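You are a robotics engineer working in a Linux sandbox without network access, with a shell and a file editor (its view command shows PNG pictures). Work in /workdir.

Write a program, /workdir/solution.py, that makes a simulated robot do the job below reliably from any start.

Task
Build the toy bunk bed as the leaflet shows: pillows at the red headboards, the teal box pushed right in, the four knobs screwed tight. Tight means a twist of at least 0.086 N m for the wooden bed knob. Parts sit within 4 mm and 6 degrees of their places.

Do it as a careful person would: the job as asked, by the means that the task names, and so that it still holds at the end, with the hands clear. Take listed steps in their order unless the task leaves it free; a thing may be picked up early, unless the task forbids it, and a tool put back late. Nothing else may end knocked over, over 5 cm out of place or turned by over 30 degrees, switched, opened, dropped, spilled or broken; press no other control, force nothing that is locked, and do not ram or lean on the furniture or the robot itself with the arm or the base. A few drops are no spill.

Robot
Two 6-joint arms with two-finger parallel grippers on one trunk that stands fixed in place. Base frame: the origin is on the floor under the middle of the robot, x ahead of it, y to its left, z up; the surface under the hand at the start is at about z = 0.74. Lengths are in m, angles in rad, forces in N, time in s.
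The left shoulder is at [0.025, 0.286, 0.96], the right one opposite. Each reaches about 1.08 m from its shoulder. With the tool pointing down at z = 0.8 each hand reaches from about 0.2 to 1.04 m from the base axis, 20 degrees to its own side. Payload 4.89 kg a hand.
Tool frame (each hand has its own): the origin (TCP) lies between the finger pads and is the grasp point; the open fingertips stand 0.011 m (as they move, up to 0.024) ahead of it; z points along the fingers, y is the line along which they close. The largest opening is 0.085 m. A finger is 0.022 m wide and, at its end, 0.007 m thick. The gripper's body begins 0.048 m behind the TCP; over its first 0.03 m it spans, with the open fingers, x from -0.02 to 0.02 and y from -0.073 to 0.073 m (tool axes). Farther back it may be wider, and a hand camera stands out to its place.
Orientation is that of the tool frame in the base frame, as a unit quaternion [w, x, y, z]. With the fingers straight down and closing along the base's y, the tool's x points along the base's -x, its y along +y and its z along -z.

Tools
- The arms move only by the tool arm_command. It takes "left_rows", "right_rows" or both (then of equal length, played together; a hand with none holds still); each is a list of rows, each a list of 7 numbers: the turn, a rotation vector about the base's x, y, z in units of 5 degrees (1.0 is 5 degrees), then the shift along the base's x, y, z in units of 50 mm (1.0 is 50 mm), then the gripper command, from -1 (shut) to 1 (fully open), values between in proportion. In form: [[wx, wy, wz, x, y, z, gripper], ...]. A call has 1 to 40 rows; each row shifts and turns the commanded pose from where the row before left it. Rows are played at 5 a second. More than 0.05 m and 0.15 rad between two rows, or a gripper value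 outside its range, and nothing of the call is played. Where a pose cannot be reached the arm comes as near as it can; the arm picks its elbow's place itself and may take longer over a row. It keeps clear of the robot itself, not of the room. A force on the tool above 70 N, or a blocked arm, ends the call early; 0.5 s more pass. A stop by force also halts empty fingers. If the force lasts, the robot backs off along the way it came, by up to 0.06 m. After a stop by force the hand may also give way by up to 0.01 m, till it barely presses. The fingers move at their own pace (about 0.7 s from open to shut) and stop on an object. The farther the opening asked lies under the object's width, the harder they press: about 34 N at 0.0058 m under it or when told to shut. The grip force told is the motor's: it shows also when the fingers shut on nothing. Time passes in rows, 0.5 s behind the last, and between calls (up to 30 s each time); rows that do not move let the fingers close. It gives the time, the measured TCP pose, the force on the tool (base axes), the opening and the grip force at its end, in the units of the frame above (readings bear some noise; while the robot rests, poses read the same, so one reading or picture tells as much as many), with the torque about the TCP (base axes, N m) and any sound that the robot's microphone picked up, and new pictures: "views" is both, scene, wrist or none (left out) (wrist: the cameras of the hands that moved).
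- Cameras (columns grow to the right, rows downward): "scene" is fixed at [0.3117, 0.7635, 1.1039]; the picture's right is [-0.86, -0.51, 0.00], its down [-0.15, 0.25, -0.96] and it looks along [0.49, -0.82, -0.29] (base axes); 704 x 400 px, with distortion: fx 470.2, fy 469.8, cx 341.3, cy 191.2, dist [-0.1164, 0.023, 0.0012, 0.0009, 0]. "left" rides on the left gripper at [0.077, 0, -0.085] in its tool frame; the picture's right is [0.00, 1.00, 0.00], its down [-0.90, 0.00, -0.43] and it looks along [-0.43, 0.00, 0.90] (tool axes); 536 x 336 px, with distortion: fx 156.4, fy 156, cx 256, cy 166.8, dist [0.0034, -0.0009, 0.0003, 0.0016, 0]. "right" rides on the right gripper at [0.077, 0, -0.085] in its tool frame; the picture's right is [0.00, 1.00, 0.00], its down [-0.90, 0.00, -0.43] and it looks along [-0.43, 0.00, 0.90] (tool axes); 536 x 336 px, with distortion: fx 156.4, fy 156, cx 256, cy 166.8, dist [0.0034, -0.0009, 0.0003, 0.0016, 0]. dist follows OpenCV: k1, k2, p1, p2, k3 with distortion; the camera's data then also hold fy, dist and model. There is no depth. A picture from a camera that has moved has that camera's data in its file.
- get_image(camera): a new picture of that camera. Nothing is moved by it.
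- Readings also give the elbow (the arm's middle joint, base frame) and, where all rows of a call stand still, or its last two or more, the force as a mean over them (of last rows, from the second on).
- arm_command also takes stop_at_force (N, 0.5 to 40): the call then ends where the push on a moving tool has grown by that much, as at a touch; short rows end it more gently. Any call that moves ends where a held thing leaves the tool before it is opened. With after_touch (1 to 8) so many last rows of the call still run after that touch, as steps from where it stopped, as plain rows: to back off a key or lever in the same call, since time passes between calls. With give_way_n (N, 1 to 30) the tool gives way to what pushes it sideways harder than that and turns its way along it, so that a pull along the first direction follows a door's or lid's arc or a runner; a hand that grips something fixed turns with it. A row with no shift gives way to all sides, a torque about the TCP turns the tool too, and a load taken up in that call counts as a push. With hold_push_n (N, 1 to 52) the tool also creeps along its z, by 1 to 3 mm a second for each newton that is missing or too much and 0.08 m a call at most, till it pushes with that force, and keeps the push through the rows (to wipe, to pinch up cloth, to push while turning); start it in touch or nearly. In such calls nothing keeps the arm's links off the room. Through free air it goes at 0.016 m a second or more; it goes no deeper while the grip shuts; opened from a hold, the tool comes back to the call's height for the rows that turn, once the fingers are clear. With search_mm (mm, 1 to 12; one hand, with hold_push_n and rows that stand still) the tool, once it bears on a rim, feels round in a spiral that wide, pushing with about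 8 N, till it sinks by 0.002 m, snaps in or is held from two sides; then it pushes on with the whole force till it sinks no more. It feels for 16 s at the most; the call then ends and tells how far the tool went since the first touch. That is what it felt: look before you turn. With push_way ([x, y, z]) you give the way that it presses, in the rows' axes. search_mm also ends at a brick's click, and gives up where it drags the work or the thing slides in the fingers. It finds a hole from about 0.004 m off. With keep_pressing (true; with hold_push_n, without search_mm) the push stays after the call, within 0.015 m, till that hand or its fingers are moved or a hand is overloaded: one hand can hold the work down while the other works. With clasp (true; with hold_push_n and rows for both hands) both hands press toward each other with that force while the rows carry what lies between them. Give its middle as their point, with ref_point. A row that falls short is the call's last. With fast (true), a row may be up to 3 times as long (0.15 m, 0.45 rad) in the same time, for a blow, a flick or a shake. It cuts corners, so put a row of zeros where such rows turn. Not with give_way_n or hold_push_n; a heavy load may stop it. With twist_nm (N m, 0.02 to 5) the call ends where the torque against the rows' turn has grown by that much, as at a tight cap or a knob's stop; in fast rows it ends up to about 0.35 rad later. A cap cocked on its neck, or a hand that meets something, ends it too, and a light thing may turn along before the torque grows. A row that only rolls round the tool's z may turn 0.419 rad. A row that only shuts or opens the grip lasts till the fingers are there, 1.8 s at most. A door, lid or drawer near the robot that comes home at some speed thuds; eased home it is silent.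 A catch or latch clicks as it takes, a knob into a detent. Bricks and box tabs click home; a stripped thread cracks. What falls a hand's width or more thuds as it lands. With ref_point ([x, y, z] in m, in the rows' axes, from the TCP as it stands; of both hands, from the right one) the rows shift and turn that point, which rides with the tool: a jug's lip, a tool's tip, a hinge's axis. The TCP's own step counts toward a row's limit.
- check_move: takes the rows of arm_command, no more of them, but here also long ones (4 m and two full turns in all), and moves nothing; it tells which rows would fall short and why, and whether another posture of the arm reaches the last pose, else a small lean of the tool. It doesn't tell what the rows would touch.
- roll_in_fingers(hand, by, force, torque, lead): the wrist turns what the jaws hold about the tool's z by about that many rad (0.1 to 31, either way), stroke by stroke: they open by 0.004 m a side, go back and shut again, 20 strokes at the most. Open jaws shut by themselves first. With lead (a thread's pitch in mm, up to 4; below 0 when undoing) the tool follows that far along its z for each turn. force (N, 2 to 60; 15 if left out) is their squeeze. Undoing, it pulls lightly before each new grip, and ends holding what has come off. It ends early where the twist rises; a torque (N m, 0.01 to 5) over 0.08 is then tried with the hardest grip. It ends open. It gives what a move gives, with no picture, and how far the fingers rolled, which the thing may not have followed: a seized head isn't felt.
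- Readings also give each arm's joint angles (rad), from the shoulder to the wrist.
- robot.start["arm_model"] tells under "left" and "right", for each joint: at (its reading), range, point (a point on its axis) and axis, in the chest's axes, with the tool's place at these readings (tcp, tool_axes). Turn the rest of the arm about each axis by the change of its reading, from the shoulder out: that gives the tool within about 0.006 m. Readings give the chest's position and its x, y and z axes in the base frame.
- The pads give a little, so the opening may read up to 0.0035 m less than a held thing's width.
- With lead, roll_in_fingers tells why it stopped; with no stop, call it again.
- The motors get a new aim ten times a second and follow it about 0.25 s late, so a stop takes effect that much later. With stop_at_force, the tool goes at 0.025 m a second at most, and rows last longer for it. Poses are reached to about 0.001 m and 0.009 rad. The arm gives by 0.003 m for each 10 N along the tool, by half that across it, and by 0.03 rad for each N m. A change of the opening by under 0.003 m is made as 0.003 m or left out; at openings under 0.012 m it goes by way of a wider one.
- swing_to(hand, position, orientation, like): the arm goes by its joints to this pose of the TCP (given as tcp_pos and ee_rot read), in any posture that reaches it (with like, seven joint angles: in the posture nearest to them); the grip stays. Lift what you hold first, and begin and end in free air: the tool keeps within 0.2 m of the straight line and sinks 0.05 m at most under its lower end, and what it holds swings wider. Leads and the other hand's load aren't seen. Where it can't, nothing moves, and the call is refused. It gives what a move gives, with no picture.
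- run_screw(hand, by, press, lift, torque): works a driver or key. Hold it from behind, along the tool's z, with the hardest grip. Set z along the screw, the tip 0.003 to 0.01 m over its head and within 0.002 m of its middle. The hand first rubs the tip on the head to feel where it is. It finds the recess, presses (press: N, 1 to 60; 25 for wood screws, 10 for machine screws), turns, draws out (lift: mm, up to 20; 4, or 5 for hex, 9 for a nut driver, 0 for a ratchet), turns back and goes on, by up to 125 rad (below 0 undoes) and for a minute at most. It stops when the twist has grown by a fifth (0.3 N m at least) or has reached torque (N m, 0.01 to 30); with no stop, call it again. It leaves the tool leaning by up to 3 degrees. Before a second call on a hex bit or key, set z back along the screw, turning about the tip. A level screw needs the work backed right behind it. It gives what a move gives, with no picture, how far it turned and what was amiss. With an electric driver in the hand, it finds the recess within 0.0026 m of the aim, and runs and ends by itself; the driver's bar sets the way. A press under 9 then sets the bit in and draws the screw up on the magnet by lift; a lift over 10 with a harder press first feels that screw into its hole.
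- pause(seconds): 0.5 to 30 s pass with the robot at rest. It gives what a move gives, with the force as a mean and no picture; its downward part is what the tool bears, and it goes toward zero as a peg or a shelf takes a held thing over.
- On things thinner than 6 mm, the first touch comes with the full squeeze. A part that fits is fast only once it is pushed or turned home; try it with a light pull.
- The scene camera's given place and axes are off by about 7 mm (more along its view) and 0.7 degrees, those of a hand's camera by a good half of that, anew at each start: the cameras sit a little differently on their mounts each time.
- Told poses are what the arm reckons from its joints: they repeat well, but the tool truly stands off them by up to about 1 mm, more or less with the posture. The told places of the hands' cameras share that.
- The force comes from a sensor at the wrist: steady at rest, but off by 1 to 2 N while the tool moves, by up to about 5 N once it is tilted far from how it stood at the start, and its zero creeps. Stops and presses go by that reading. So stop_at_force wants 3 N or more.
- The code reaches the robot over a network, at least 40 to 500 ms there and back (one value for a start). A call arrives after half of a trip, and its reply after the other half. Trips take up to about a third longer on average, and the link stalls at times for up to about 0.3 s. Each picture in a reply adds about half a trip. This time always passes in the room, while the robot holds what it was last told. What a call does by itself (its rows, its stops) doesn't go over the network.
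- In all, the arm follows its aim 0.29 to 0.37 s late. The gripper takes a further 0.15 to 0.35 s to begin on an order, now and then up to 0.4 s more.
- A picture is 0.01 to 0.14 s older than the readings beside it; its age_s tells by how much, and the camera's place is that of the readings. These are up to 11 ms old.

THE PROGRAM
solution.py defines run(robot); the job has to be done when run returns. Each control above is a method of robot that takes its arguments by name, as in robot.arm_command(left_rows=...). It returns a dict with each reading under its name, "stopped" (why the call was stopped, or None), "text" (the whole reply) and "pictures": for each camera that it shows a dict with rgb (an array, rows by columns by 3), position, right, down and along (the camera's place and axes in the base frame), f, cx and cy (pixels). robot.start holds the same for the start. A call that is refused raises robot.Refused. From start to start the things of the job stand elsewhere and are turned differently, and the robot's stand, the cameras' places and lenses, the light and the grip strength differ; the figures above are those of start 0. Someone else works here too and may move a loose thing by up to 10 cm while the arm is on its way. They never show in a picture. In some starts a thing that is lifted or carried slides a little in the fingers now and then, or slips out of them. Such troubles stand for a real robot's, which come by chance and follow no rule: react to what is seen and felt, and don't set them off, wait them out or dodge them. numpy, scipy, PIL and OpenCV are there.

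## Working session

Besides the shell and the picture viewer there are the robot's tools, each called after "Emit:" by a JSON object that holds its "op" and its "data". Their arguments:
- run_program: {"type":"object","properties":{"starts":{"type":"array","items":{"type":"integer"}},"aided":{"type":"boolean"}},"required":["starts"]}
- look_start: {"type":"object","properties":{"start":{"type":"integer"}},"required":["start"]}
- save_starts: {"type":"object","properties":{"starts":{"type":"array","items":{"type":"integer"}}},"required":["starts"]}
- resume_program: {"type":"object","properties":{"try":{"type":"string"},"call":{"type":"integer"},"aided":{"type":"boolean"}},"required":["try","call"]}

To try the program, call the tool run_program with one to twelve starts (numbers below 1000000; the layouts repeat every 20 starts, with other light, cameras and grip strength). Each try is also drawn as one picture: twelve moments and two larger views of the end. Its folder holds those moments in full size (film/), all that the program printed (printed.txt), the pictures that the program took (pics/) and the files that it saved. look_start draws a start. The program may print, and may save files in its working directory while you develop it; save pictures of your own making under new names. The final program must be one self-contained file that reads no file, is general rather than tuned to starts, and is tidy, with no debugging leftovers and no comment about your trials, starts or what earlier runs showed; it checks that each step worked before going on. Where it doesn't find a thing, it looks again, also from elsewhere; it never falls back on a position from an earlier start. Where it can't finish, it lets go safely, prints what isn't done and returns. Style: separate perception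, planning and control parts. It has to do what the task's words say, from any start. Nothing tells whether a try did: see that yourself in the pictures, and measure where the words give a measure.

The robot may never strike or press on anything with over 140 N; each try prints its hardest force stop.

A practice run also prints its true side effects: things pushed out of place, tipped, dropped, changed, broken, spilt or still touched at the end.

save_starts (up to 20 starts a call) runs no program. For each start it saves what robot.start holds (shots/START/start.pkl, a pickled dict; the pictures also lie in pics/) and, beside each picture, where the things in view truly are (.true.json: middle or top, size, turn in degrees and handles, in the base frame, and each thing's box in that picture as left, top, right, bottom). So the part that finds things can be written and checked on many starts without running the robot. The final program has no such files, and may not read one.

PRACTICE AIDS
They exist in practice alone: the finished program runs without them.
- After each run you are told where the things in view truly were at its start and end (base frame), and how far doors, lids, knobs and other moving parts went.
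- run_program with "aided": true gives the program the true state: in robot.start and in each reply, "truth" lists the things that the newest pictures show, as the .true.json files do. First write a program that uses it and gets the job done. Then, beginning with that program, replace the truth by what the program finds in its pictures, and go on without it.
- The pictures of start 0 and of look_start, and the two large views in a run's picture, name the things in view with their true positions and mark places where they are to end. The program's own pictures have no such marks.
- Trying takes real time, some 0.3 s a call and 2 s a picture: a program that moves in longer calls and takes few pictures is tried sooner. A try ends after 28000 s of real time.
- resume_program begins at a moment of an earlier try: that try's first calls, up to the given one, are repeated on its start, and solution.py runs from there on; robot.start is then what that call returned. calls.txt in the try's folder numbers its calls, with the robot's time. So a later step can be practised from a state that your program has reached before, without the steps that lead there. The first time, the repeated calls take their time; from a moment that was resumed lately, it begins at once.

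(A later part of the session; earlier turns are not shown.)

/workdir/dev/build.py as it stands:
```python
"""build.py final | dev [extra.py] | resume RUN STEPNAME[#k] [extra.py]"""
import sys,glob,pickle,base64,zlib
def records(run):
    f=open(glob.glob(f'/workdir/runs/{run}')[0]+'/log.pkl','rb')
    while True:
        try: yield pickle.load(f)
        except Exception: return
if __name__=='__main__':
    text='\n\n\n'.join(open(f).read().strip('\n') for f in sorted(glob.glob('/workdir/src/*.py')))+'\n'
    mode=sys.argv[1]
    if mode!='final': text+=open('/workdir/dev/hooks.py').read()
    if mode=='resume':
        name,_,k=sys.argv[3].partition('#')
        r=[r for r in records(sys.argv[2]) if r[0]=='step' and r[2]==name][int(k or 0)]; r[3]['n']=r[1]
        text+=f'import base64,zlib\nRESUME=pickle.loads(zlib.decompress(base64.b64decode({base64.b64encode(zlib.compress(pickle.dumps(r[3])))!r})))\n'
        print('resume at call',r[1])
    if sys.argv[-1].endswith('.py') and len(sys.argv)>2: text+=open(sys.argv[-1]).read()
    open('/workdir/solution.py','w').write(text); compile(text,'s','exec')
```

Emit:
{"op": "run_program", "data": {"starts": [300,301,302,303,304,305,306,307,308,309]}}

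```text
start 300: the program ran to its end; ended at 1503 s after 630 calls; force stops 0; side effects: none; picture: runs/034_start300/film.png
truly, at the start (base frame, m): lower toy bunk middle [0.822, 0.069, 0.779], turned -175.0 degrees; upper toy bunk middle [0.888, 0.291, 0.765], turned -86.0 degrees; blue toy mattress middle [0.665, 0.322, 0.76], turned -90.0 degrees; yellow toy mattress middle [0.787, 0.285, 0.76], turned -86.0 degrees; toy bed post middle [0.935, -0.095, 0.81], turned -99.0 degrees; toy bed post middle [0.927, -0.143, 0.81], turned -99.0 degrees; toy bed post middle [0.92, -0.19, 0.81], turned -99.0 degrees; toy bed post middle [0.912, -0.237, 0.81], turned -99.0 degrees; long guard rail middle [0.855, -0.136, 0.775], turned -99.0 degrees; short guard rail middle [0.805, -0.103, 0.775], turned -99.0 degrees; toy ladder middle [0.845, -0.264, 0.83], turned -99.0 degrees; toy bed box middle [0.754, -0.237, 0.773], turned -99.0 degrees; wooden bed knob middle [0.692, -0.065, 0.782], turned -99.0 degrees; wooden bed knob middle [0.683, -0.124, 0.782], turned -99.0 degrees; wooden bed knob middle [0.674, -0.183, 0.782], turned -99.0 degrees; wooden bed knob middle [0.664, -0.243, 0.782], turned -99.0 degrees
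truly, at the end (base frame, m): lower toy bunk middle [0.547, 0.029, 0.779], turned -91.0 degrees; upper toy bunk middle [0.555, 0.029, 0.884], turned -91.0 degrees; blue toy mattress middle [0.555, 0.029, 0.79], turned -91.0 degrees; yellow toy mattress middle [0.555, 0.028, 0.892], turned -91.0 degrees; toy bed post middle [0.59, 0.114, 0.831], turned -93.0 degrees; toy bed post middle [0.588, -0.058, 0.831], turned 180.0 degrees; toy bed post middle [0.522, 0.115, 0.831], turned 177.0 degrees; toy bed post middle [0.52, -0.057, 0.831], turned -94.0 degrees; long guard rail middle [0.592, 0.028, 0.898], turned 89.0 degrees; short guard rail middle [0.518, 0.059, 0.898], turned -91.0 degrees; toy ladder middle [0.503, -0.017, 0.827], turned -91.0 degrees; toy bed box middle [0.543, 0.069, 0.75], turned -90.0 degrees; wooden bed knob middle [0.59, 0.114, 0.905], turned 7.0 degrees; wooden bed knob middle [0.588, -0.058, 0.905], turned 10.0 degrees; wooden bed knob middle [0.522, 0.115, 0.905], turned 66.0 degrees; wooden bed knob middle [0.52, -0.057, 0.905], turned 24.0 degrees
lower bunk: done
teal box: done
blue mattress: done
back head post: done
back foot post: done
front head post: done
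front foot post: done
upper bunk: done
back head knob: done
back foot knob: done
front head knob: done
front foot knob: done
yellow mattress: the yellow mattress slipped out of the fingers; looking again
yellow mattress: done
long rail: done
short rail: done
ladder: done
The bunk bed is built.

start 301: the program ran to its end; ended at 1321 s after 588 calls; force stops 0; side effects: none; picture: runs/034_start301/film.png
truly, at the start (base frame, m): lower toy bunk middle [0.702, 0.007, 0.779], turned -72.0 degrees; upper toy bunk middle [0.735, 0.248, 0.765], turned -89.0 degrees; blue toy mattress middle [0.515, 0.146, 0.76], turned 103.0 degrees; yellow toy mattress middle [0.634, 0.246, 0.76], turned -89.0 degrees; toy bed post middle [0.777, -0.162, 0.81], turned -94.0 degrees; toy bed post middle [0.773, -0.209, 0.81], turned -94.0 degrees; toy bed post middle [0.769, -0.257, 0.81], turned -94.0 degrees; toy bed post middle [0.766, -0.305, 0.81], turned -94.0 degrees; long guard rail middle [0.701, -0.209, 0.775], turned -94.0 degrees; short guard rail middle [0.648, -0.18, 0.775], turned -94.0 degrees; toy ladder middle [0.701, -0.337, 0.83], turned -94.0 degrees; toy bed box middle [0.608, -0.317, 0.773], turned -94.0 degrees; wooden bed knob middle [0.533, -0.151, 0.782], turned -94.0 degrees; wooden bed knob middle [0.528, -0.21, 0.782], turned -94.0 degrees; wooden bed knob middle [0.524, -0.27, 0.782], turned -94.0 degrees; wooden bed knob middle [0.519, -0.33, 0.782], turned -94.0 degrees
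truly, at the end (base frame, m): lower toy bunk middle [0.4, -0.05, 0.779], turned -93.0 degrees; upper toy bunk middle [0.409, -0.05, 0.884], turned -93.0 degrees; blue toy mattress middle [0.409, -0.05, 0.79], turned -93.0 degrees; yellow toy mattress middle [0.409, -0.05, 0.892], turned -93.0 degrees; toy bed post middle [0.447, 0.034, 0.831], turned 175.0 degrees; toy bed post middle [0.438, -0.138, 0.831], turned 175.0 degrees; toy bed post middle [0.379, 0.038, 0.831], turned 176.0 degrees; toy bed post middle [0.37, -0.134, 0.831], turned -95.0 degrees; long guard rail middle [0.446, -0.052, 0.898], turned 87.0 degrees; short guard rail middle [0.373, -0.018, 0.898], turned -92.0 degrees; toy ladder middle [0.355, -0.094, 0.827], turned 88.0 degrees; wooden bed knob middle [0.447, 0.034, 0.905], turned 30.0 degrees; wooden bed knob middle [0.438, -0.138, 0.905], turned -1.0 degrees; wooden bed knob middle [0.379, 0.038, 0.905], turned 30.0 degrees; wooden bed knob middle [0.37, -0.134, 0.905], turned 36.0 degrees; drilled toy board middle [0.648, -0.25, 0.751], turned -94.0 degrees
lower bunk: done
teal box: done
blue mattress: done
back head post: done
back foot post: done
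front head post: done
front foot post: done
upper bunk: done
back head knob: done
back foot knob: done
front head knob: done
front foot knob: done
yellow mattress: done
long rail: done
short rail: done
ladder: done
The bunk bed is built.

start 302: the program ran to its end; ended at 1228 s after 612 calls; force stops 0; side effects: none; picture: runs/034_start302/film.png
truly, at the start (base frame, m): lower toy bunk middle [0.638, 0.042, 0.779], turned -5.0 degrees; upper toy bunk middle [0.693, 0.295, 0.765], turned -90.0 degrees; blue toy mattress middle [0.442, 0.305, 0.759], turned 135.0 degrees; yellow toy mattress middle [0.592, 0.295, 0.76], turned -90.0 degrees; toy bed post middle [0.734, -0.096, 0.81], turned -92.0 degrees; toy bed post middle [0.732, -0.144, 0.81], turned -92.0 degrees; toy bed post middle [0.73, -0.192, 0.81], turned -92.0 degrees; toy bed post middle [0.728, -0.24, 0.81], turned -92.0 degrees; long guard rail middle [0.66, -0.146, 0.775], turned -92.0 degrees; short guard rail middle [0.606, -0.119, 0.775], turned -92.0 degrees; toy ladder middle [0.665, -0.274, 0.83], turned -92.0 degrees; toy bed box middle [0.571, -0.257, 0.773], turned -92.0 degrees; wooden bed knob middle [0.49, -0.094, 0.782], turned -92.0 degrees; wooden bed knob middle [0.488, -0.154, 0.782], turned -92.0 degrees; wooden bed knob middle [0.485, -0.214, 0.782], turned -92.0 degrees; wooden bed knob middle [0.483, -0.274, 0.782], turned -92.0 degrees
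truly, at the end (base frame, m): lower toy bunk middle [0.499, 0.042, 0.779], turned -94.0 degrees; upper toy bunk middle [0.508, 0.042, 0.884], turned -94.0 degrees; blue toy mattress middle [0.507, 0.043, 0.79], turned -94.0 degrees; yellow toy mattress middle [0.508, 0.042, 0.892], turned -94.0 degrees; toy bed post middle [0.548, 0.125, 0.831], turned 174.0 degrees; toy bed post middle [0.536, -0.046, 0.831], turned 173.0 degrees; toy bed post middle [0.48, 0.13, 0.831], turned 173.0 degrees; toy bed post middle [0.468, -0.042, 0.831], turned -97.0 degrees; long guard rail middle [0.545, 0.039, 0.898], turned 86.0 degrees; short guard rail middle [0.472, 0.074, 0.898], turned -94.0 degrees; toy ladder middle [0.454, -0.001, 0.827], turned -94.0 degrees; toy bed box middle [0.499, 0.084, 0.75], turned -94.0 degrees; wooden bed knob middle [0.548, 0.125, 0.905], turned 116.0 degrees; wooden bed knob middle [0.536, -0.046, 0.905], turned 4.0 degrees; wooden bed knob middle [0.48, 0.13, 0.905], turned 33.0 degrees; wooden bed knob middle [0.468, -0.042, 0.905], turned 33.0 degrees
lower bunk: done
teal box: done
blue mattress: done
back head post: done
back foot post: done
front head post: done
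front foot post: done
upper bunk: the fingers met something on their way to the upper bunk; looking again
upper bunk: done
back head knob: done
back foot knob: done
front head knob: done
front foot knob: done
yellow mattress: done
long rail: done
short rail: done
ladder: done
The bunk bed is built.

start 303: the program ran to its end; ended at 1268 s after 584 calls; force stops 0; side effects: none; picture: runs/034_start303/film.png
truly, at the start (base frame, m): lower toy bunk middle [0.819, 0.048, 0.779], turned 119.0 degrees; upper toy bunk middle [0.84, 0.314, 0.765], turned -85.0 degrees; blue toy mattress middle [0.598, 0.236, 0.759], turned 163.0 degrees; yellow toy mattress middle [0.739, 0.306, 0.76], turned -85.0 degrees; toy bed post middle [0.876, -0.116, 0.81], turned -85.0 degrees; toy bed post middle [0.88, -0.164, 0.81], turned -85.0 degrees; toy bed post middle [0.885, -0.212, 0.81], turned -85.0 degrees; toy bed post middle [0.889, -0.26, 0.81], turned -85.0 degrees; long guard rail middle [0.809, -0.176, 0.775], turned -85.0 degrees; short guard rail middle [0.752, -0.156, 0.775], turned -85.0 degrees; toy ladder middle [0.831, -0.302, 0.83], turned -85.0 degrees; toy bed box middle [0.736, -0.298, 0.773], turned -85.0 degrees; wooden bed knob middle [0.634, -0.147, 0.782], turned -85.0 degrees; wooden bed knob middle [0.639, -0.207, 0.782], turned -85.0 degrees; wooden bed knob middle [0.645, -0.266, 0.782], turned -85.0 degrees; wooden bed knob middle [0.65, -0.326, 0.782], turned -85.0 degrees
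truly, at the end (base frame, m): lower toy bunk middle [0.511, 0.029, 0.779], turned -91.0 degrees; upper toy bunk middle [0.519, 0.029, 0.884], turned -91.0 degrees; blue toy mattress middle [0.519, 0.03, 0.79], turned -91.0 degrees; yellow toy mattress middle [0.52, 0.029, 0.892], turned -91.0 degrees; toy bed post middle [0.555, 0.114, 0.831], turned 177.0 degrees; toy bed post middle [0.552, -0.058, 0.831], turned 176.0 degrees; toy bed post middle [0.487, 0.116, 0.831], turned 176.0 degrees; toy bed post middle [0.484, -0.056, 0.831], turned -94.0 degrees; long guard rail middle [0.557, 0.028, 0.898], turned 89.0 degrees; short guard rail middle [0.483, 0.06, 0.898], turned -91.0 degrees; toy ladder middle [0.467, -0.016, 0.827], turned 89.0 degrees; toy bed box middle [0.509, 0.07, 0.75], turned -91.0 degrees; wooden bed knob middle [0.555, 0.114, 0.905], turned 43.0 degrees; wooden bed knob middle [0.552, -0.058, 0.905], turned 24.0 degrees; wooden bed knob middle [0.487, 0.116, 0.905], turned 44.0 degrees; wooden bed knob middle [0.484, -0.057, 0.905], turned 73.0 degrees
lower bunk: done
teal box: done
blue mattress: done
back head post: done
back foot post: done
front head post: done
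front foot post: done
upper bunk: done
back head knob: done
back foot knob: done
front head knob: done
front foot knob: done
yellow mattress: done
long rail: done
short rail: done
ladder: done
The bunk bed is built.

start 304: the program ran to its end; ended at 1116 s after 582 calls; force stops 0; side effects: none; picture: runs/034_start304/film.png
truly, at the start (base frame, m): lower toy bunk middle [0.759, 0.041, 0.779], turned -15.0 degrees; upper toy bunk middle [0.781, 0.284, 0.765], turned -85.0 degrees; blue toy mattress middle [0.549, 0.331, 0.76], turned 103.0 degrees; yellow toy mattress middle [0.68, 0.275, 0.76], turned -85.0 degrees; toy bed post middle [0.836, -0.123, 0.81], turned -94.0 degrees; toy bed post middle [0.832, -0.171, 0.81], turned -94.0 degrees; toy bed post middle [0.829, -0.219, 0.81], turned -94.0 degrees; toy bed post middle [0.825, -0.267, 0.81], turned -94.0 degrees; long guard rail middle [0.76, -0.171, 0.775], turned -94.0 degrees; short guard rail middle [0.707, -0.142, 0.775], turned -94.0 degrees; toy ladder middle [0.761, -0.299, 0.83], turned -94.0 degrees; toy bed box middle [0.668, -0.279, 0.773], turned -94.0 degrees; wooden bed knob middle [0.592, -0.114, 0.782], turned -94.0 degrees; wooden bed knob middle [0.588, -0.173, 0.782], turned -94.0 degrees; wooden bed knob middle [0.583, -0.233, 0.782], turned -94.0 degrees; wooden bed knob middle [0.579, -0.293, 0.782], turned -94.0 degrees
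truly, at the end (base frame, m): lower toy bunk middle [0.463, 0.018, 0.779], turned -90.0 degrees; upper toy bunk middle [0.472, 0.018, 0.884], turned -90.0 degrees; blue toy mattress middle [0.472, 0.02, 0.79], turned -90.0 degrees; yellow toy mattress middle [0.472, 0.018, 0.892], turned -90.0 degrees; toy bed post middle [0.505, 0.104, 0.831], turned 177.0 degrees; toy bed post middle [0.437, 0.104, 0.831], turned 177.0 degrees; toy bed post middle [0.437, -0.068, 0.831], turned -93.0 degrees; long guard rail middle [0.509, 0.018, 0.898], turned 90.0 degrees; short guard rail middle [0.435, 0.048, 0.898], turned -90.0 degrees; toy ladder middle [0.42, -0.027, 0.827], turned -90.0 degrees; toy bed box middle [0.459, 0.059, 0.75], turned -90.0 degrees; wooden bed knob middle [0.505, 0.104, 0.905], turned 35.0 degrees; wooden bed knob middle [0.505, -0.068, 0.905], turned 5.0 degrees; wooden bed knob middle [0.437, 0.104, 0.905], turned 31.0 degrees; wooden bed knob middle [0.437, -0.068, 0.905], turned 33.0 degrees; drilled toy board middle [0.707, -0.212, 0.751], turned -94.0 degrees
lower bunk: done
teal box: done
blue mattress: done
back head post: done
back foot post: done
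front head post: done
front foot post: done
upper bunk: done
back head knob: done
back foot knob: done
front head knob: done
front foot knob: done
yellow mattress: done
long rail: done
short rail: done
ladder: done
The bunk bed is built.

start 305: the program ran to its end; ended at 1766 s after 718 calls; force stops 0; side effects: none; picture: runs/034_start305/film.png
truly, at the start (base frame, m): lower toy bunk middle [0.62, 0.158, 0.779], turned -174.0 degrees; upper toy bunk middle [0.683, 0.373, 0.765], turned -90.0 degrees; blue toy mattress middle [0.457, 0.417, 0.76], turned -62.0 degrees; yellow toy mattress middle [0.582, 0.373, 0.76], turned -90.0 degrees; toy bed post middle [0.729, -0.061, 0.81], turned -104.0 degrees; toy bed post middle [0.717, -0.107, 0.81], turned -104.0 degrees; toy bed post middle [0.705, -0.154, 0.81], turned -104.0 degrees; toy bed post middle [0.693, -0.2, 0.81], turned -104.0 degrees; long guard rail middle [0.646, -0.094, 0.775], turned -104.0 degrees; short guard rail middle [0.599, -0.057, 0.775], turned -104.0 degrees; toy ladder middle [0.624, -0.221, 0.83], turned -104.0 degrees; toy bed box middle [0.536, -0.185, 0.773], turned -104.0 degrees; wooden bed knob middle [0.49, -0.009, 0.782], turned -104.0 degrees; wooden bed knob middle [0.475, -0.067, 0.782], turned -104.0 degrees; wooden bed knob middle [0.461, -0.125, 0.782], turned -104.0 degrees; wooden bed knob middle [0.446, -0.183, 0.782], turned -104.0 degrees
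truly, at the end (base frame, m): lower toy bunk middle [0.62, 0.125, 0.779], turned -90.0 degrees; upper toy bunk middle [0.629, 0.126, 0.884], turned -89.0 degrees; blue toy mattress middle [0.628, 0.126, 0.79], turned -90.0 degrees; yellow toy mattress middle [0.63, 0.125, 0.892], turned -90.0 degrees; toy bed post middle [0.662, 0.212, 0.831], turned 178.0 degrees; toy bed post middle [0.663, 0.04, 0.831], turned 178.0 degrees; toy bed post middle [0.594, 0.211, 0.831], turned 178.0 degrees; toy bed post middle [0.595, 0.039, 0.831], turned -93.0 degrees; long guard rail middle [0.666, 0.126, 0.898], turned 91.0 degrees; short guard rail middle [0.591, 0.156, 0.898], turned -89.0 degrees; toy ladder middle [0.577, 0.08, 0.827], turned -90.0 degrees; toy bed box middle [0.616, 0.166, 0.75], turned -89.0 degrees; wooden bed knob middle [0.662, 0.212, 0.905], turned 26.0 degrees; wooden bed knob middle [0.663, 0.04, 0.905], turned -23.0 degrees; wooden bed knob middle [0.594, 0.211, 0.905], turned 22.0 degrees; wooden bed knob middle [0.595, 0.039, 0.905], turned 137.0 degrees
lower bunk: done
teal box: done
blue mattress: it doesn't sit in its place (3.1 mm, 3.0 degrees); looking again
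blue mattress: the fingers didn't close on the blue mattress; looking again
blue mattress: the fingers didn't close on the blue mattress; looking again
blue mattress: done
back head post: done
back foot post: done
front head post: done
front foot post: done
upper bunk: done
back head knob: done
back foot knob: done
front head knob: done
front foot knob: done
yellow mattress: the yellow mattress slipped out of the fingers; looking again
yellow mattress: done
long rail: done
short rail: done
ladder: done
The bunk bed is built.

start 306: the program ran to its end; ended at 1173 s after 583 calls; force stops 0; side effects: none; picture: runs/034_start306/film.png
truly, at the start (base frame, m): lower toy bunk middle [0.728, 0.073, 0.779], turned -166.0 degrees; upper toy bunk middle [0.832, 0.325, 0.765], turned -89.0 degrees; blue toy mattress middle [0.603, 0.383, 0.76], turned -88.0 degrees; yellow toy mattress middle [0.731, 0.323, 0.76], turned -89.0 degrees; toy bed post middle [0.881, -0.077, 0.81], turned -89.0 degrees; toy bed post middle [0.882, -0.125, 0.81], turned -89.0 degrees; toy bed post middle [0.883, -0.173, 0.81], turned -89.0 degrees; toy bed post middle [0.883, -0.221, 0.81], turned -89.0 degrees; long guard rail middle [0.81, -0.13, 0.775], turned -89.0 degrees; short guard rail middle [0.755, -0.106, 0.775], turned -89.0 degrees; toy ladder middle [0.822, -0.258, 0.83], turned -89.0 degrees; toy bed box middle [0.727, -0.246, 0.773], turned -89.0 degrees; wooden bed knob middle [0.637, -0.088, 0.782], turned -89.0 degrees; wooden bed knob middle [0.638, -0.148, 0.782], turned -89.0 degrees; wooden bed knob middle [0.639, -0.208, 0.782], turned -89.0 degrees; wooden bed knob middle [0.64, -0.268, 0.782], turned -89.0 degrees
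truly, at the end (base frame, m): lower toy bunk middle [0.503, 0.031, 0.779], turned -89.0 degrees; upper toy bunk middle [0.511, 0.031, 0.884], turned -89.0 degrees; blue toy mattress middle [0.511, 0.032, 0.79], turned -90.0 degrees; yellow toy mattress middle [0.511, 0.031, 0.892], turned -90.0 degrees; toy bed post middle [0.544, 0.117, 0.831], turned -92.0 degrees; toy bed post middle [0.546, -0.055, 0.831], turned 179.0 degrees; toy bed post middle [0.476, 0.116, 0.831], turned 178.0 degrees; toy bed post middle [0.478, -0.056, 0.831], turned -93.0 degrees; long guard rail middle [0.548, 0.031, 0.898], turned 91.0 degrees; short guard rail middle [0.474, 0.061, 0.898], turned -90.0 degrees; toy ladder middle [0.461, -0.016, 0.827], turned -89.0 degrees; toy bed box middle [0.5, 0.069, 0.75], turned -89.0 degrees; wooden bed knob middle [0.544, 0.117, 0.905], turned 18.0 degrees; wooden bed knob middle [0.546, -0.055, 0.905], turned 16.0 degrees; wooden bed knob middle [0.476, 0.116, 0.905], turned 82.0 degrees; wooden bed knob middle [0.478, -0.056, 0.905], turned 23.0 degrees
lower bunk: done
teal box: done
blue mattress: done
back head post: done
back foot post: done
front head post: done
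front foot post: done
upper bunk: done
back head knob: done
back foot knob: done
front head knob: done
front foot knob: done
yellow mattress: done
long rail: done
short rail: done
ladder: done
The bunk bed is built.

start 307: the program ran to its end; ended at 1259 s after 598 calls; force stops 0; side effects: none; picture: runs/034_start307/film.png
truly, at the start (base frame, m): lower toy bunk middle [0.562, 0.006, 0.779], turned -30.0 degrees; upper toy bunk middle [0.69, 0.241, 0.765], turned -91.0 degrees; blue toy mattress middle [0.45, 0.294, 0.76], turned -51.0 degrees; yellow toy mattress middle [0.589, 0.242, 0.76], turned -91.0 degrees; toy bed post middle [0.713, -0.144, 0.81], turned -86.0 degrees; toy bed post middle [0.716, -0.192, 0.81], turned -86.0 degrees; toy bed post middle [0.719, -0.24, 0.81], turned -86.0 degrees; toy bed post middle [0.722, -0.287, 0.81], turned -86.0 degrees; long guard rail middle [0.645, -0.201, 0.775], turned -86.0 degrees; short guard rail middle [0.588, -0.18, 0.775], turned -86.0 degrees; toy ladder middle [0.663, -0.328, 0.83], turned -86.0 degrees; toy bed box middle [0.568, -0.321, 0.773], turned -86.0 degrees; wooden bed knob middle [0.47, -0.167, 0.782], turned -86.0 degrees; wooden bed knob middle [0.474, -0.227, 0.782], turned -86.0 degrees; wooden bed knob middle [0.478, -0.287, 0.782], turned -86.0 degrees; wooden bed knob middle [0.481, -0.347, 0.782], turned -86.0 degrees
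truly, at the end (base frame, m): lower toy bunk middle [0.457, 0.008, 0.779], turned -91.0 degrees; upper toy bunk middle [0.466, 0.008, 0.884], turned -91.0 degrees; blue toy mattress middle [0.465, 0.009, 0.79], turned -91.0 degrees; yellow toy mattress middle [0.466, 0.008, 0.892], turned -91.0 degrees; toy bed post middle [0.501, 0.094, 0.831], turned 177.0 degrees; toy bed post middle [0.498, -0.078, 0.831], turned 176.0 degrees; toy bed post middle [0.433, 0.095, 0.831], turned 176.0 degrees; toy bed post middle [0.43, -0.077, 0.831], turned -94.0 degrees; long guard rail middle [0.503, 0.008, 0.898], turned 89.0 degrees; short guard rail middle [0.429, 0.039, 0.898], turned -91.0 degrees; toy ladder middle [0.414, -0.037, 0.827], turned 90.0 degrees; toy bed box middle [0.455, 0.048, 0.75], turned -90.0 degrees; wooden bed knob middle [0.501, 0.094, 0.905], turned 9.0 degrees; wooden bed knob middle [0.498, -0.078, 0.905], turned 18.0 degrees; wooden bed knob middle [0.433, 0.095, 0.905], turned 97.0 degrees; wooden bed knob middle [0.43, -0.077, 0.905], turned 44.0 degrees
lower bunk: done
teal box: done
blue mattress: done
back head post: done
back foot post: done
front head post: done
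front foot post: done
upper bunk: done
back head knob: done
back foot knob: done
front head knob: done
front foot knob: done
yellow mattress: done
long rail: done
short rail: done
ladder: done
The bunk bed is built.

start 308: the program ran to its end; ended at 1398 s after 622 calls; force stops 0; side effects: none; picture: runs/034_start308/film.png
truly, at the start (base frame, m): lower toy bunk middle [0.575, -0.025, 0.779], turned -62.0 degrees; upper toy bunk middle [0.679, 0.27, 0.765], turned -83.0 degrees; blue toy mattress middle [0.444, 0.167, 0.759], turned 150.0 degrees; yellow toy mattress middle [0.579, 0.258, 0.76], turned -83.0 degrees; toy bed post middle [0.712, -0.178, 0.81], turned -87.0 degrees; toy bed post middle [0.714, -0.226, 0.81], turned -87.0 degrees; toy bed post middle [0.716, -0.274, 0.81], turned -87.0 degrees; toy bed post middle [0.719, -0.322, 0.81], turned -87.0 degrees; long guard rail middle [0.643, -0.234, 0.775], turned -87.0 degrees; short guard rail middle [0.586, -0.212, 0.775], turned -87.0 degrees; toy ladder middle [0.659, -0.362, 0.83], turned -87.0 degrees; toy bed box middle [0.564, -0.353, 0.773], turned -87.0 degrees; wooden bed knob middle [0.469, -0.198, 0.782], turned -87.0 degrees; wooden bed knob middle [0.471, -0.257, 0.782], turned -87.0 degrees; wooden bed knob middle [0.474, -0.317, 0.782], turned -87.0 degrees; wooden bed knob middle [0.477, -0.377, 0.782], turned -87.0 degrees
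truly, at the end (base frame, m): lower toy bunk middle [0.631, -0.011, 0.779], turned -90.0 degrees; upper toy bunk middle [0.64, -0.011, 0.884], turned -90.0 degrees; blue toy mattress middle [0.639, -0.01, 0.79], turned -90.0 degrees; yellow toy mattress middle [0.641, -0.011, 0.892], turned -91.0 degrees; toy bed post middle [0.674, 0.075, 0.831], turned 177.0 degrees; toy bed post middle [0.673, -0.097, 0.831], turned 177.0 degrees; toy bed post middle [0.606, 0.076, 0.831], turned -3.0 degrees; toy bed post middle [0.605, -0.096, 0.831], turned -93.0 degrees; long guard rail middle [0.677, -0.011, 0.898], turned 89.0 degrees; short guard rail middle [0.603, 0.02, 0.898], turned -90.0 degrees; toy ladder middle [0.588, -0.056, 0.827], turned 90.0 degrees; toy bed box middle [0.628, 0.03, 0.75], turned -90.0 degrees; wooden bed knob middle [0.674, 0.075, 0.905], turned 9.0 degrees; wooden bed knob middle [0.673, -0.097, 0.905], turned 41.0 degrees; wooden bed knob middle [0.606, 0.076, 0.905], turned 71.0 degrees; wooden bed knob middle [0.605, -0.096, 0.905], turned 42.0 degrees
lower bunk: done
teal box: done
blue mattress: done
back head post: done
back foot post: done
front head post: done
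front foot post: done
upper bunk: done
back head knob: done
back foot knob: done
front head knob: done
front foot knob: done
yellow mattress: done
long rail: done
short rail: done
ladder: done
The bunk bed is built.

start 309: the program ran to its end; ended at 997 s after 305 calls; force stops 0; side effects: none; picture: runs/034_start309/film.png
truly, at the start (base frame, m): lower toy bunk middle [0.611, 0.094, 0.779], turned -173.0 degrees; upper toy bunk middle [0.731, 0.356, 0.765], turned -88.0 degrees; blue toy mattress middle [0.515, 0.303, 0.76], turned 63.0 degrees; yellow toy mattress middle [0.63, 0.353, 0.76], turned -88.0 degrees; toy bed post middle [0.771, -0.047, 0.81], turned -96.0 degrees; toy bed post middle [0.767, -0.095, 0.81], turned -96.0 degrees; toy bed post middle [0.762, -0.142, 0.81], turned -96.0 degrees; toy bed post middle [0.757, -0.19, 0.81], turned -96.0 degrees; long guard rail middle [0.695, -0.092, 0.775], turned -96.0 degrees; short guard rail middle [0.642, -0.062, 0.775], turned -96.0 degrees; toy ladder middle [0.692, -0.221, 0.83], turned -96.0 degrees; toy bed box middle [0.599, -0.198, 0.773], turned -96.0 degrees; wooden bed knob middle [0.528, -0.03, 0.782], turned -96.0 degrees; wooden bed knob middle [0.522, -0.09, 0.782], turned -96.0 degrees; wooden bed knob middle [0.516, -0.15, 0.782], turned -96.0 degrees; wooden bed knob middle [0.51, -0.209, 0.782], turned -96.0 degrees
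truly, at the end (base frame, m): lower toy bunk middle [0.403, 0.089, 0.779], turned -91.0 degrees; upper toy bunk middle [0.731, 0.356, 0.765], turned -88.0 degrees; blue toy mattress middle [0.411, 0.089, 0.79], turned -91.0 degrees; yellow toy mattress middle [0.63, 0.353, 0.76], turned -88.0 degrees; toy bed post middle [0.446, 0.174, 0.831], turned -90.0 degrees; toy bed post middle [0.444, 0.002, 0.831], turned 0.0 degrees; toy bed post middle [0.762, -0.142, 0.81], turned -96.0 degrees; toy bed post middle [0.757, -0.19, 0.81], turned -96.0 degrees; long guard rail middle [0.695, -0.092, 0.775], turned -96.0 degrees; short guard rail middle [0.642, -0.062, 0.775], turned -96.0 degrees; toy ladder middle [0.692, -0.221, 0.83], turned -96.0 degrees; toy bed box middle [0.4, 0.13, 0.75], turned -90.0 degrees; wooden bed knob middle [0.528, -0.03, 0.782], turned -96.0 degrees; wooden bed knob middle [0.522, -0.09, 0.782], turned -96.0 degrees; wooden bed knob middle [0.516, -0.15, 0.782], turned -96.0 degrees; wooden bed knob middle [0.51, -0.209, 0.782], turned -96.0 degrees
lower bunk: done
teal box: done
blue mattress: done
back head post: done
back foot post: no hand can get at the post as it lies; looking again
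back foot post: done
front head post: no hand can get at the post as it lies; looking again
front head post: no hand can get at the post as it lies; looking again
front head post: no hand can get at the post as it lies; looking again
front head post: no hand can get at the post as it lies; looking again
front head post: no hand can get at the post as it lies; looking again
front head post: no hand can get at the post as it lies; looking again
Giving up: the front head post could not be fitted. Not done: front head post, front foot post, upper bunk, back head knob, back foot knob, front head knob, front foot knob, yellow mattress, long rail, short rail, ladder.
```

View /workdir/runs/034_start309/film.png

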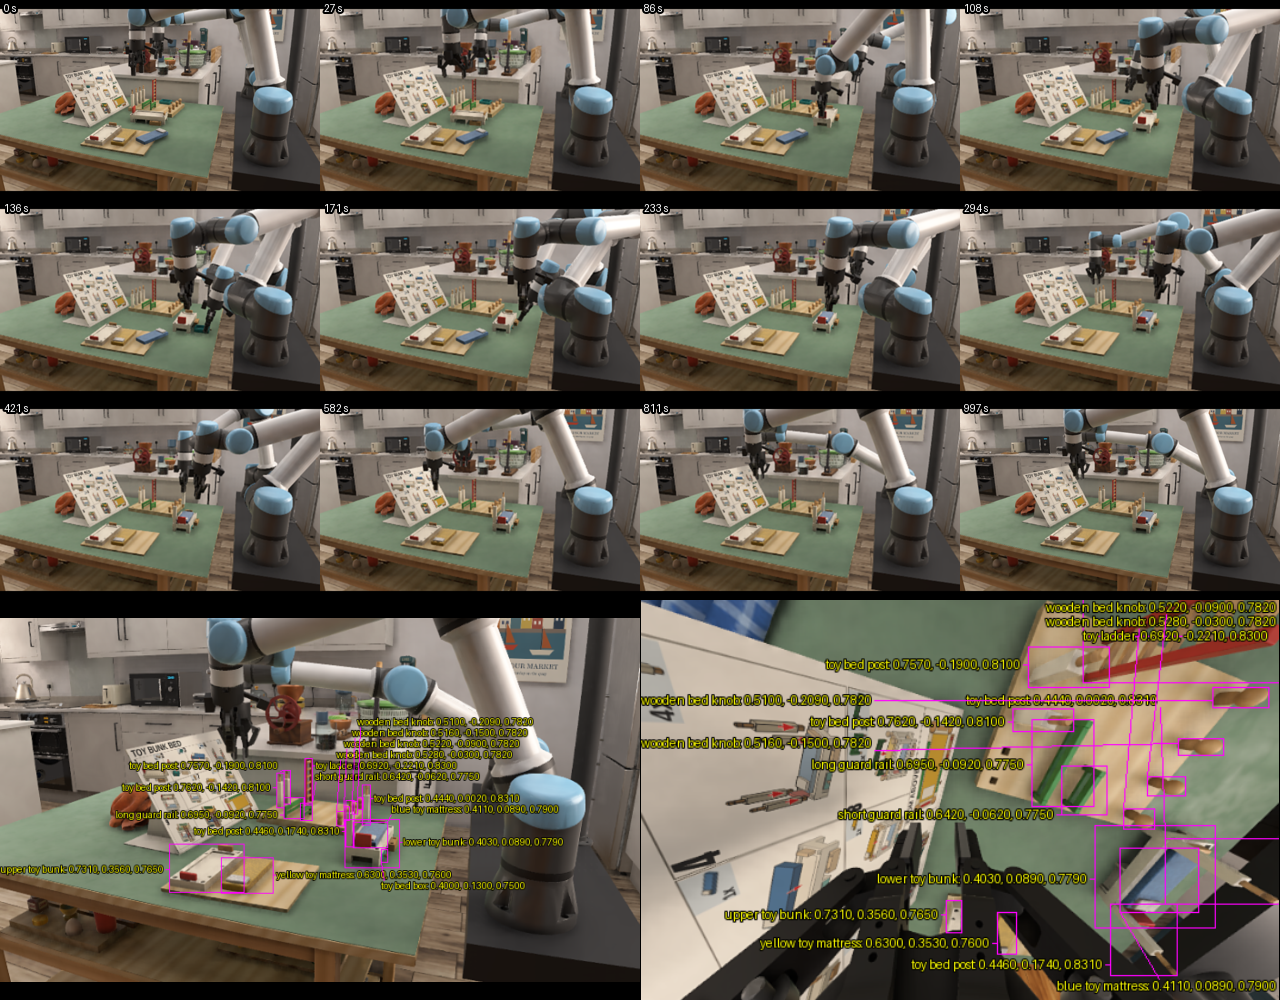

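```bash
cd /workdir && ls runs/034_start309 && ls runs/034_start309/pics | head -30 && ls runs/034_start309/pics | wc -l && sed -n 1,12p runs/034_start309/calls.txt | cut -c1-250 && cat dev/dry.py dev/dry2.py dev/load.py dev/sub.py
```

```text
calls.txt
film
film.png
pics
printed.txt
solution.py
000_left.json
000_left.png
000_right.json
000_right.png
000_scene.json
000_scene.png
001_left.json
001_left.png
002_right.json
002_right.png
004_left.json
004_left.png
005_right.json
005_right.png
010_left.json
010_left.png
011_right.json
011_right.png
014_left.json
014_left.png
015_right.json
015_right.png
018_left.json
018_left.png
019_right.json
019_right.png
022_left.json
022_left.png
023_right.json
023_right.png
272
1 0.2 s get_image
2 0.6 s get_image
3 3.2 s arm_command
4 3.6 s get_image
5 4.0 s get_image
6 7.8 s arm_command
7 9.1 s arm_command
8 10.8 s arm_command
9 11.1 s get_image
10 11.6 s get_image
11 16.5 s arm_command
12 16.9 s get_image
exec(open('/workdir/dev/load.py').read())
np.set_printoptions(precision=0)
class Fake:
    class Refused(Exception): pass
    def __init__(s):
        s.start=pickle.load(open('/workdir/shots/0/start.pkl','rb')); s.st=dict(s.start); s.rows=0
    def arm_command(s,**k):
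        for i,h in enumerate(('left','right')):
            P=qpose(s.st,h); hand=s.b.arms.hands[i]
            for r in k.get(h+'_rows',[]):
                w,d=np.radians(np.array(r[:3])*5),np.array(r[3:6])*0.05
                assert norm(d)<=0.05 and (norm(w)<=0.15 or (norm(w)<0.419 and abs(unit(w)@P[:3,2])>0.999)),(r,norm(d),norm(w))
                P=frame(P[:3,3]+d,(spin(w)@P)[:3,:3]); o=(r[6]+1)*0.0425; s.rows+=1
                if not hand.kinematics.reaches(P): s.bad+=1
                s.st[h+'_opening']=o if o>0 else s.width/1000
            x,y,z,w=Rotation.from_matrix(P[:3,:3]).as_quat(); s.st[h+'_ee_rot']=[w,x,y,z]; s.st[h+'_tcp_pos']=P[:3,3]
            s.st[h+'_grasp_force']=30*(hand.asked_opening==0)
            if 'twist_nm' in k and h+'_rows' in k: s.strokes+=1
            s.st[h+'_wrist_torque']=[0,0,0.2 if s.strokes>3 and hand.asked_opening==0 and len(k.get(h+'_rows',[]))>1 else 0]
        L=[hd.kinematics.limb(qpose(s.st,hd.side)) for hd in s.b.arms.hands]; s.gap=min(s.gap,norm(L[0][:,None]-L[1],axis=2).min())
        s.st['stopped']=None; return s.st
def make(n):
    r=Fake(); b=r.b=Builder(r); th,b.scene.table_votes,b.scene.unknown=pickle.load(open(f'/workdir/dev/scene{n}.pkl','rb'))
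    kinds={k.name:k for k in [*KIT,RACK,PLAIN_BOARD]}; b.scene.things+=[Thing(kinds[k],p) for k,p in th]
    b.scene.note_table([])
    b.take_stock=lambda:None; b.arms.look=lambda *a:[]
    for f in('locate','follow_load','align','follow_drawer'): setattr(b.finder,f,lambda *a,**k:True)
    b.finder.likeness=lambda *a:1; b.finder.righted=lambda k,p,*a:p; r.bad=r.strokes=0; r.gap=1; r.width=0
    pick,carry=b.pick,b.carry_out; lo=b.planner.lookout
    def _lo(*a):
        P=lo(*a); r.txt+=' PARK'*bool(P[2,3]>1.07); return P
    b.planner.lookout=_lo
    def _pick(t,plan):
        r.width=plan.grasp.width; r.strokes=0; A=lambda P:plan.hand.kinematics.solve(P@plan.grasp.tool).angles[1:].round().astype(int).tolist()
        r.txt+=f' {plan.hand.side[0]}{A(t.pose)}>{A(plan.goal)} t{(plan.grasp.tool[:3,3]*1000).round().astype(int).tolist()} +{plan.opening-plan.grasp.width:.0f}'.replace(', ',','); return pick(t,plan)
    def _carry(step,t):
        r.txt=''; r.bad=0; r.gap=1; t0=time.time()
        try: carry(step,t)
        finally: _print(n,step.name,r.txt,f'bad {r.bad}'*bool(r.bad),f'gap {r.gap:.2f}'*bool(r.gap<0.17),f'{time.time()-t0:.0f}s'*(time.time()-t0>3))
    b.pick,b.carry_out=_pick,_carry
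    return b
_print=print
def print(*a):
    if 'done' not in a[0] or 'Not' in a[0]: _print(*a)
if __name__=='__main__':
  for n in sys.argv[1:]:
    b=make(n); b.build(); _print(n,'site',b.scene.the(LOWER_BUNK).pose[:2,3]*1000,'rows',b.arms.robot.rows)
"""planner test with toppled parts: dry2.py scene seed"""
exec(open('/workdir/dev/dry.py').read().split("if __name__")[0])
only=os.environ.get('ONLY','')
for n in sys.argv[1:]:
    rng=np.random.default_rng(int(n)+int(os.environ.get('SEED',0))); b=make(n); carry=b.carry_out
    for step in LEAFLET:
        t=b.choose(step); k=t.kind
        if k is LOWER_BUNK: t.pose=b.planner.building_site(); b.done[step]=t; continue
        if k is not UPPER_BUNK and only in step.name:
            H=b.scene.heights(t)
            for _ in range(500):
                p=t.middle+rng.random()*(b.scene.seat(step)[:3,3]-t.middle)+rng.normal(0,0.04,3); z=read_map(H,p)
                P=frame((*p[:2],z))@turn(Z,rng.uniform(0,360))@k.rests[{POST:1,KNOB:1}.get(k,2 if k.peg else -1)]
                if np.ptp(read_map(H,transform(P,k.shape.skin[0])))<0.001 and read_map(b.scene.table,transform(P,k.shape.corners)).all(): break
            t.pose=P
            try: carry(step,t)
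            except Trouble as e: _print('   FAIL',e,(t.middle*1000),'bed',b.scene.the(LOWER_BUNK).middle*1000)
            for h in b.arms.hands:
                if h.load: h.unload()
        t.pose=b.scene.seat(step); t.base=b.scene.the(step.base); b.done[step]=t
import glob,pickle,time,sys,os
for _f in sorted(f[9:] for f in glob.glob('/workdir/src/*.py')):
    exec(compile(open('/workdir/'+_f).read(),_f,'exec'))
np.set_printoptions(precision=3,suppress=True,linewidth=170)
def qpose(st,h):
    q=st[h+'_ee_rot']; return frame(st[h+'_tcp_pos'],Rotation.from_quat([*q[1:],q[0]]).as_matrix())
def loadlog(run):
    cams={'left':Camera(),'right':Camera()}; V={}
    for l in pickle.load(open(f'/workdir/runs/{run}/log.pkl','rb')):
        v=View(l['pic'],cams[l['hand']],[(gripper_shape(round(l['st'][h+'_opening']*1000)),qpose(l['st'],h)) for h in cams]); v.st=l['st']; v.truth=l['truth']; v.name=l['name']; v.hand=l['hand']; V[l['name']]=v
    return V,cams
def truthpose(t,shape):
    return frame(t['centre'])@turn(Z,t['yaw'])@frame(-shape.middle)
def overlay(view,shape,pose,sc=4,others=(),pad=12,found=True,size=None):
    o=outline(shape,pose,view,others)
    px=view.project(transform(pose,shape.corners)); lo=np.clip(px.min(0)-pad,0,view.size-2).astype(int); hi=np.clip(px.max(0)+pad,lo+2,view.size).astype(int)
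    if size: sc=min(size[0]/(hi-lo)[0],size[1]/(hi-lo)[1],8)
    im=cv2.resize(view.rgb[lo[1]:hi[1],lo[0]:hi[0],::-1].astype(np.uint8),None,fx=sc,fy=sc,interpolation=cv2.INTER_CUBIC)
    P=lambda p:tuple(np.round(((p-lo+0.5)*sc-0.5)*16).astype(int))
    for p,a,_ in zip(*o.drawn(pose,view)): cv2.line(im,P(p-a*.5),P(p+a*.5),(255,0,255),1,cv2.LINE_AA,4)
    cv2.putText(im,getattr(view,'name',''),(3,12),0,0.4,(0,0,255),1)
    return im
def sheet(ims,path,width=1500):
    rows=[[]]
    for m in ims:
        if sum(k.shape[1] for k in rows[-1])+m.shape[1]>width and rows[-1]: rows.append([])
        rows[-1].append(m)
    rows=[np.hstack([cv2.copyMakeBorder(m,0,max(k.shape[0] for k in r)-m.shape[0],0,2,0) for m in r]) for r in rows]
    W=max(r.shape[1] for r in rows)
    cv2.imwrite(path,np.vstack([cv2.copyMakeBorder(r,0,2,0,W-r.shape[1],0) for r in rows]))
def sub(p,*pairs):
    import glob
    p=glob.glob('/workdir/src/'+p+'*')[0] if p[0].isdigit() else '/workdir/'+p; s=open(p).read()
    for a,b in zip(pairs[::2],pairs[1::2]):
        assert s.count(a)==1,(p,a,s.count(a)); s=s.replace(a,b)
    open(p,'w').write(s)
```

```bash
cd /workdir && cat > dev/xstop.py <<'E'
TRIES = 1
E
python3 dev/build.py dev dev/xstop.py && cat dev/replay.py
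```

```text
exec(open('/workdir/dev/load.py').read()); sys.path.insert(0,'/workdir/dev')
from build import records
from PIL import Image
KINDS={k.name:k for k in [*KIT,RACK,PLAIN_BOARD]}
class Log:
    def __init__(s,run):
        s.run=run; s.dir=glob.glob(f'/workdir/runs/{run}')[0]; s.R=list(records(run))
        s.pics={r[1]:r for r in s.R if r[0]=='pic'}; s.fits=[r for r in s.R if r[0]=='fit']; s.steps=[r for r in s.R if r[0]=='step']
        s.calls={r[1]:r for r in s.R if r[0]=='call'}
        s.files=dict(zip(sorted(s.pics),[f for f in sorted(glob.glob(s.dir+'/pics/*.png'),key=lambda f:int(os.path.basename(f).split('_')[0])) if int(os.path.basename(f).split('_')[0])>0][-len(s.pics):]))
    def scene(s,state,n):
        sc=Scene(); sc.things+=[Thing(KINDS[k],p) for k,p,_ in state]
        for t,(_,_,b) in zip(sc.things,state): t.base=None if b is None else sc.things[b]
        st=[r for r in s.steps if r[1]<=n] or s.steps; sc.table_votes+=st[-1][3]['votes']; sc.note_table([]); return sc
    def fit(s,r):
        _,n,name,i,vs,state,p0,corr,hands=r; sc=s.scene(state,n); cams={'left':Camera(),'right':Camera()}
        for c,x in zip(cams.values(),corr): c.correction=x
        views=[]
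        for k in vs:
            _,_,side,p,truth=s.pics[k]; st=s.calls[max(c for c in s.calls if c<k)][3] if min(s.calls)<k else None
            bl=[(gripper_shape(round(np.clip(st[h+'_opening']*1000,0,85))),qpose(st,h)) for h in cams] if st else []
            v=View({**p,'rgb':np.array(Image.open(s.files[k]).convert('RGB'))},cams[side],bl); v.truth=truth or []; v.name=f'{k}{side[0]}'; views.append(v)
        f=Finder(sc); f.calibrated=f.stock_known=True; t=sc.things[i]; t.after=t.pose; sc.move(t,p0)
        return f,t,views,hands
    def find(s,n,name=None,kind=None):
        return [r for r in s.fits if r[1]==n and name in (None,r[2]) and kind in (None,r[5][r[3]][0])][-1]
class FakeRobot:
    class Refused(Exception): pass
def builder_at(L,name,k=0):
    r=[r for r in L.steps if r[2]==name][k]; R=r[3]; rob=FakeRobot(); rob.start=R['start']; b=Builder(rob); sc=L.scene(R['things'],r[1])
    b.scene.things+=sc.things; b.scene.table_votes,b.scene.unknown=sc.table_votes,sc.unknown; b.finder.calibrated=b.finder.stock_known=True
    for h,c in zip(b.arms.hands,R['cams']): h.camera.correction,h.camera.table_colour,h.asked_opening,h.home=c
    b.done={next(s for s in LEAFLET if s.name==n):b.scene.things[i] for n,i in R['done']}
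    return b,next(s for s in LEAFLET if s.name==name)
```

Emit:
{"op": "run_program", "data": {"starts": [309,305], "aided": true}}

```text
start 309: the program ran to its end; ended at 1503 s after 667 calls; force stops 0; side effects: none; picture: runs/035_start309/film.png
truly, at the start (base frame, m): lower toy bunk middle [0.611, 0.094, 0.779], turned -173.0 degrees; upper toy bunk middle [0.731, 0.356, 0.765], turned -88.0 degrees; blue toy mattress middle [0.515, 0.303, 0.76], turned 63.0 degrees; yellow toy mattress middle [0.63, 0.353, 0.76], turned -88.0 degrees; toy bed post middle [0.771, -0.047, 0.81], turned -96.0 degrees; toy bed post middle [0.767, -0.095, 0.81], turned -96.0 degrees; toy bed post middle [0.762, -0.142, 0.81], turned -96.0 degrees; toy bed post middle [0.757, -0.19, 0.81], turned -96.0 degrees; long guard rail middle [0.695, -0.092, 0.775], turned -96.0 degrees; short guard rail middle [0.642, -0.062, 0.775], turned -96.0 degrees; toy ladder middle [0.692, -0.221, 0.83], turned -96.0 degrees; toy bed box middle [0.599, -0.198, 0.773], turned -96.0 degrees; wooden bed knob middle [0.528, -0.03, 0.782], turned -96.0 degrees; wooden bed knob middle [0.522, -0.09, 0.782], turned -96.0 degrees; wooden bed knob middle [0.516, -0.15, 0.782], turned -96.0 degrees; wooden bed knob middle [0.51, -0.209, 0.782], turned -96.0 degrees
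truly, at the end (base frame, m): lower toy bunk middle [0.468, 0.085, 0.779], turned -99.0 degrees; upper toy bunk middle [0.477, 0.084, 0.884], turned -99.0 degrees; blue toy mattress middle [0.476, 0.084, 0.79], turned -99.0 degrees; yellow toy mattress middle [0.477, 0.083, 0.892], turned -99.0 degrees; toy bed post middle [0.523, 0.163, 0.831], turned -101.0 degrees; toy bed post middle [0.497, -0.007, 0.831], turned 169.0 degrees; toy bed post middle [0.456, 0.174, 0.831], turned -101.0 degrees; toy bed post middle [0.43, 0.003, 0.831], turned -102.0 degrees; long guard rail middle [0.513, 0.078, 0.898], turned 81.0 degrees; short guard rail middle [0.445, 0.119, 0.898], turned -99.0 degrees; toy ladder middle [0.419, 0.045, 0.827], turned -99.0 degrees; toy bed box middle [0.472, 0.125, 0.75], turned -99.0 degrees; wooden bed knob middle [0.523, 0.163, 0.905], turned -28.0 degrees; wooden bed knob middle [0.497, -0.007, 0.905], turned -10.0 degrees; wooden bed knob middle [0.456, 0.174, 0.905], turned 23.0 degrees; wooden bed knob middle [0.43, 0.003, 0.905], turned 22.0 degrees
lower bunk: done
teal box: done
blue mattress: done
back head post: done
back foot post: done
front head post: done
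front foot post: done
upper bunk: done
back head knob: done
back foot knob: done
front head knob: done
front foot knob: done
yellow mattress: done
long rail: done
short rail: done
ladder: done
The bunk bed is built.
sim 1503 s, cpu 134 s, calls 667

start 305: the program ran to its end; ended at 1366 s after 589 calls; force stops 0; side effects: none; picture: runs/035_start305/film.png
truly, at the start (base frame, m): lower toy bunk middle [0.62, 0.158, 0.779], turned -174.0 degrees; upper toy bunk middle [0.683, 0.373, 0.765], turned -90.0 degrees; blue toy mattress middle [0.457, 0.417, 0.76], turned -62.0 degrees; yellow toy mattress middle [0.582, 0.373, 0.76], turned -90.0 degrees; toy bed post middle [0.729, -0.061, 0.81], turned -104.0 degrees; toy bed post middle [0.717, -0.107, 0.81], turned -104.0 degrees; toy bed post middle [0.705, -0.154, 0.81], turned -104.0 degrees; toy bed post middle [0.693, -0.2, 0.81], turned -104.0 degrees; long guard rail middle [0.646, -0.094, 0.775], turned -104.0 degrees; short guard rail middle [0.599, -0.057, 0.775], turned -104.0 degrees; toy ladder middle [0.624, -0.221, 0.83], turned -104.0 degrees; toy bed box middle [0.536, -0.185, 0.773], turned -104.0 degrees; wooden bed knob middle [0.49, -0.009, 0.782], turned -104.0 degrees; wooden bed knob middle [0.475, -0.067, 0.782], turned -104.0 degrees; wooden bed knob middle [0.461, -0.125, 0.782], turned -104.0 degrees; wooden bed knob middle [0.446, -0.183, 0.782], turned -104.0 degrees
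truly, at the end (base frame, m): lower toy bunk middle [0.634, 0.125, 0.779], turned -91.0 degrees; upper toy bunk middle [0.643, 0.125, 0.884], turned -91.0 degrees; blue toy mattress middle [0.643, 0.125, 0.79], turned -91.0 degrees; yellow toy mattress middle [0.644, 0.124, 0.892], turned -91.0 degrees; toy bed post middle [0.678, 0.21, 0.831], turned -93.0 degrees; toy bed post middle [0.676, 0.038, 0.831], turned 177.0 degrees; toy bed post middle [0.61, 0.211, 0.831], turned 178.0 degrees; toy bed post middle [0.608, 0.039, 0.831], turned -94.0 degrees; long guard rail middle [0.68, 0.124, 0.898], turned 90.0 degrees; short guard rail middle [0.607, 0.155, 0.898], turned -90.0 degrees; toy ladder middle [0.591, 0.079, 0.827], turned -91.0 degrees; toy bed box middle [0.631, 0.165, 0.75], turned -90.0 degrees; wooden bed knob middle [0.678, 0.21, 0.905], turned 20.0 degrees; wooden bed knob middle [0.676, 0.038, 0.905], turned -25.0 degrees; wooden bed knob middle [0.61, 0.211, 0.905], turned 28.0 degrees; wooden bed knob middle [0.608, 0.039, 0.905], turned 20.0 degrees
lower bunk: done
teal box: done
blue mattress: done
back head post: done
back foot post: done
front head post: done
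front foot post: done
upper bunk: done
back head knob: done
back foot knob: done
front head knob: done
front foot knob: done
yellow mattress: done
long rail: done
short rail: done
ladder: done
The bunk bed is built.
sim 1366 s, cpu 112 s, calls 589
```

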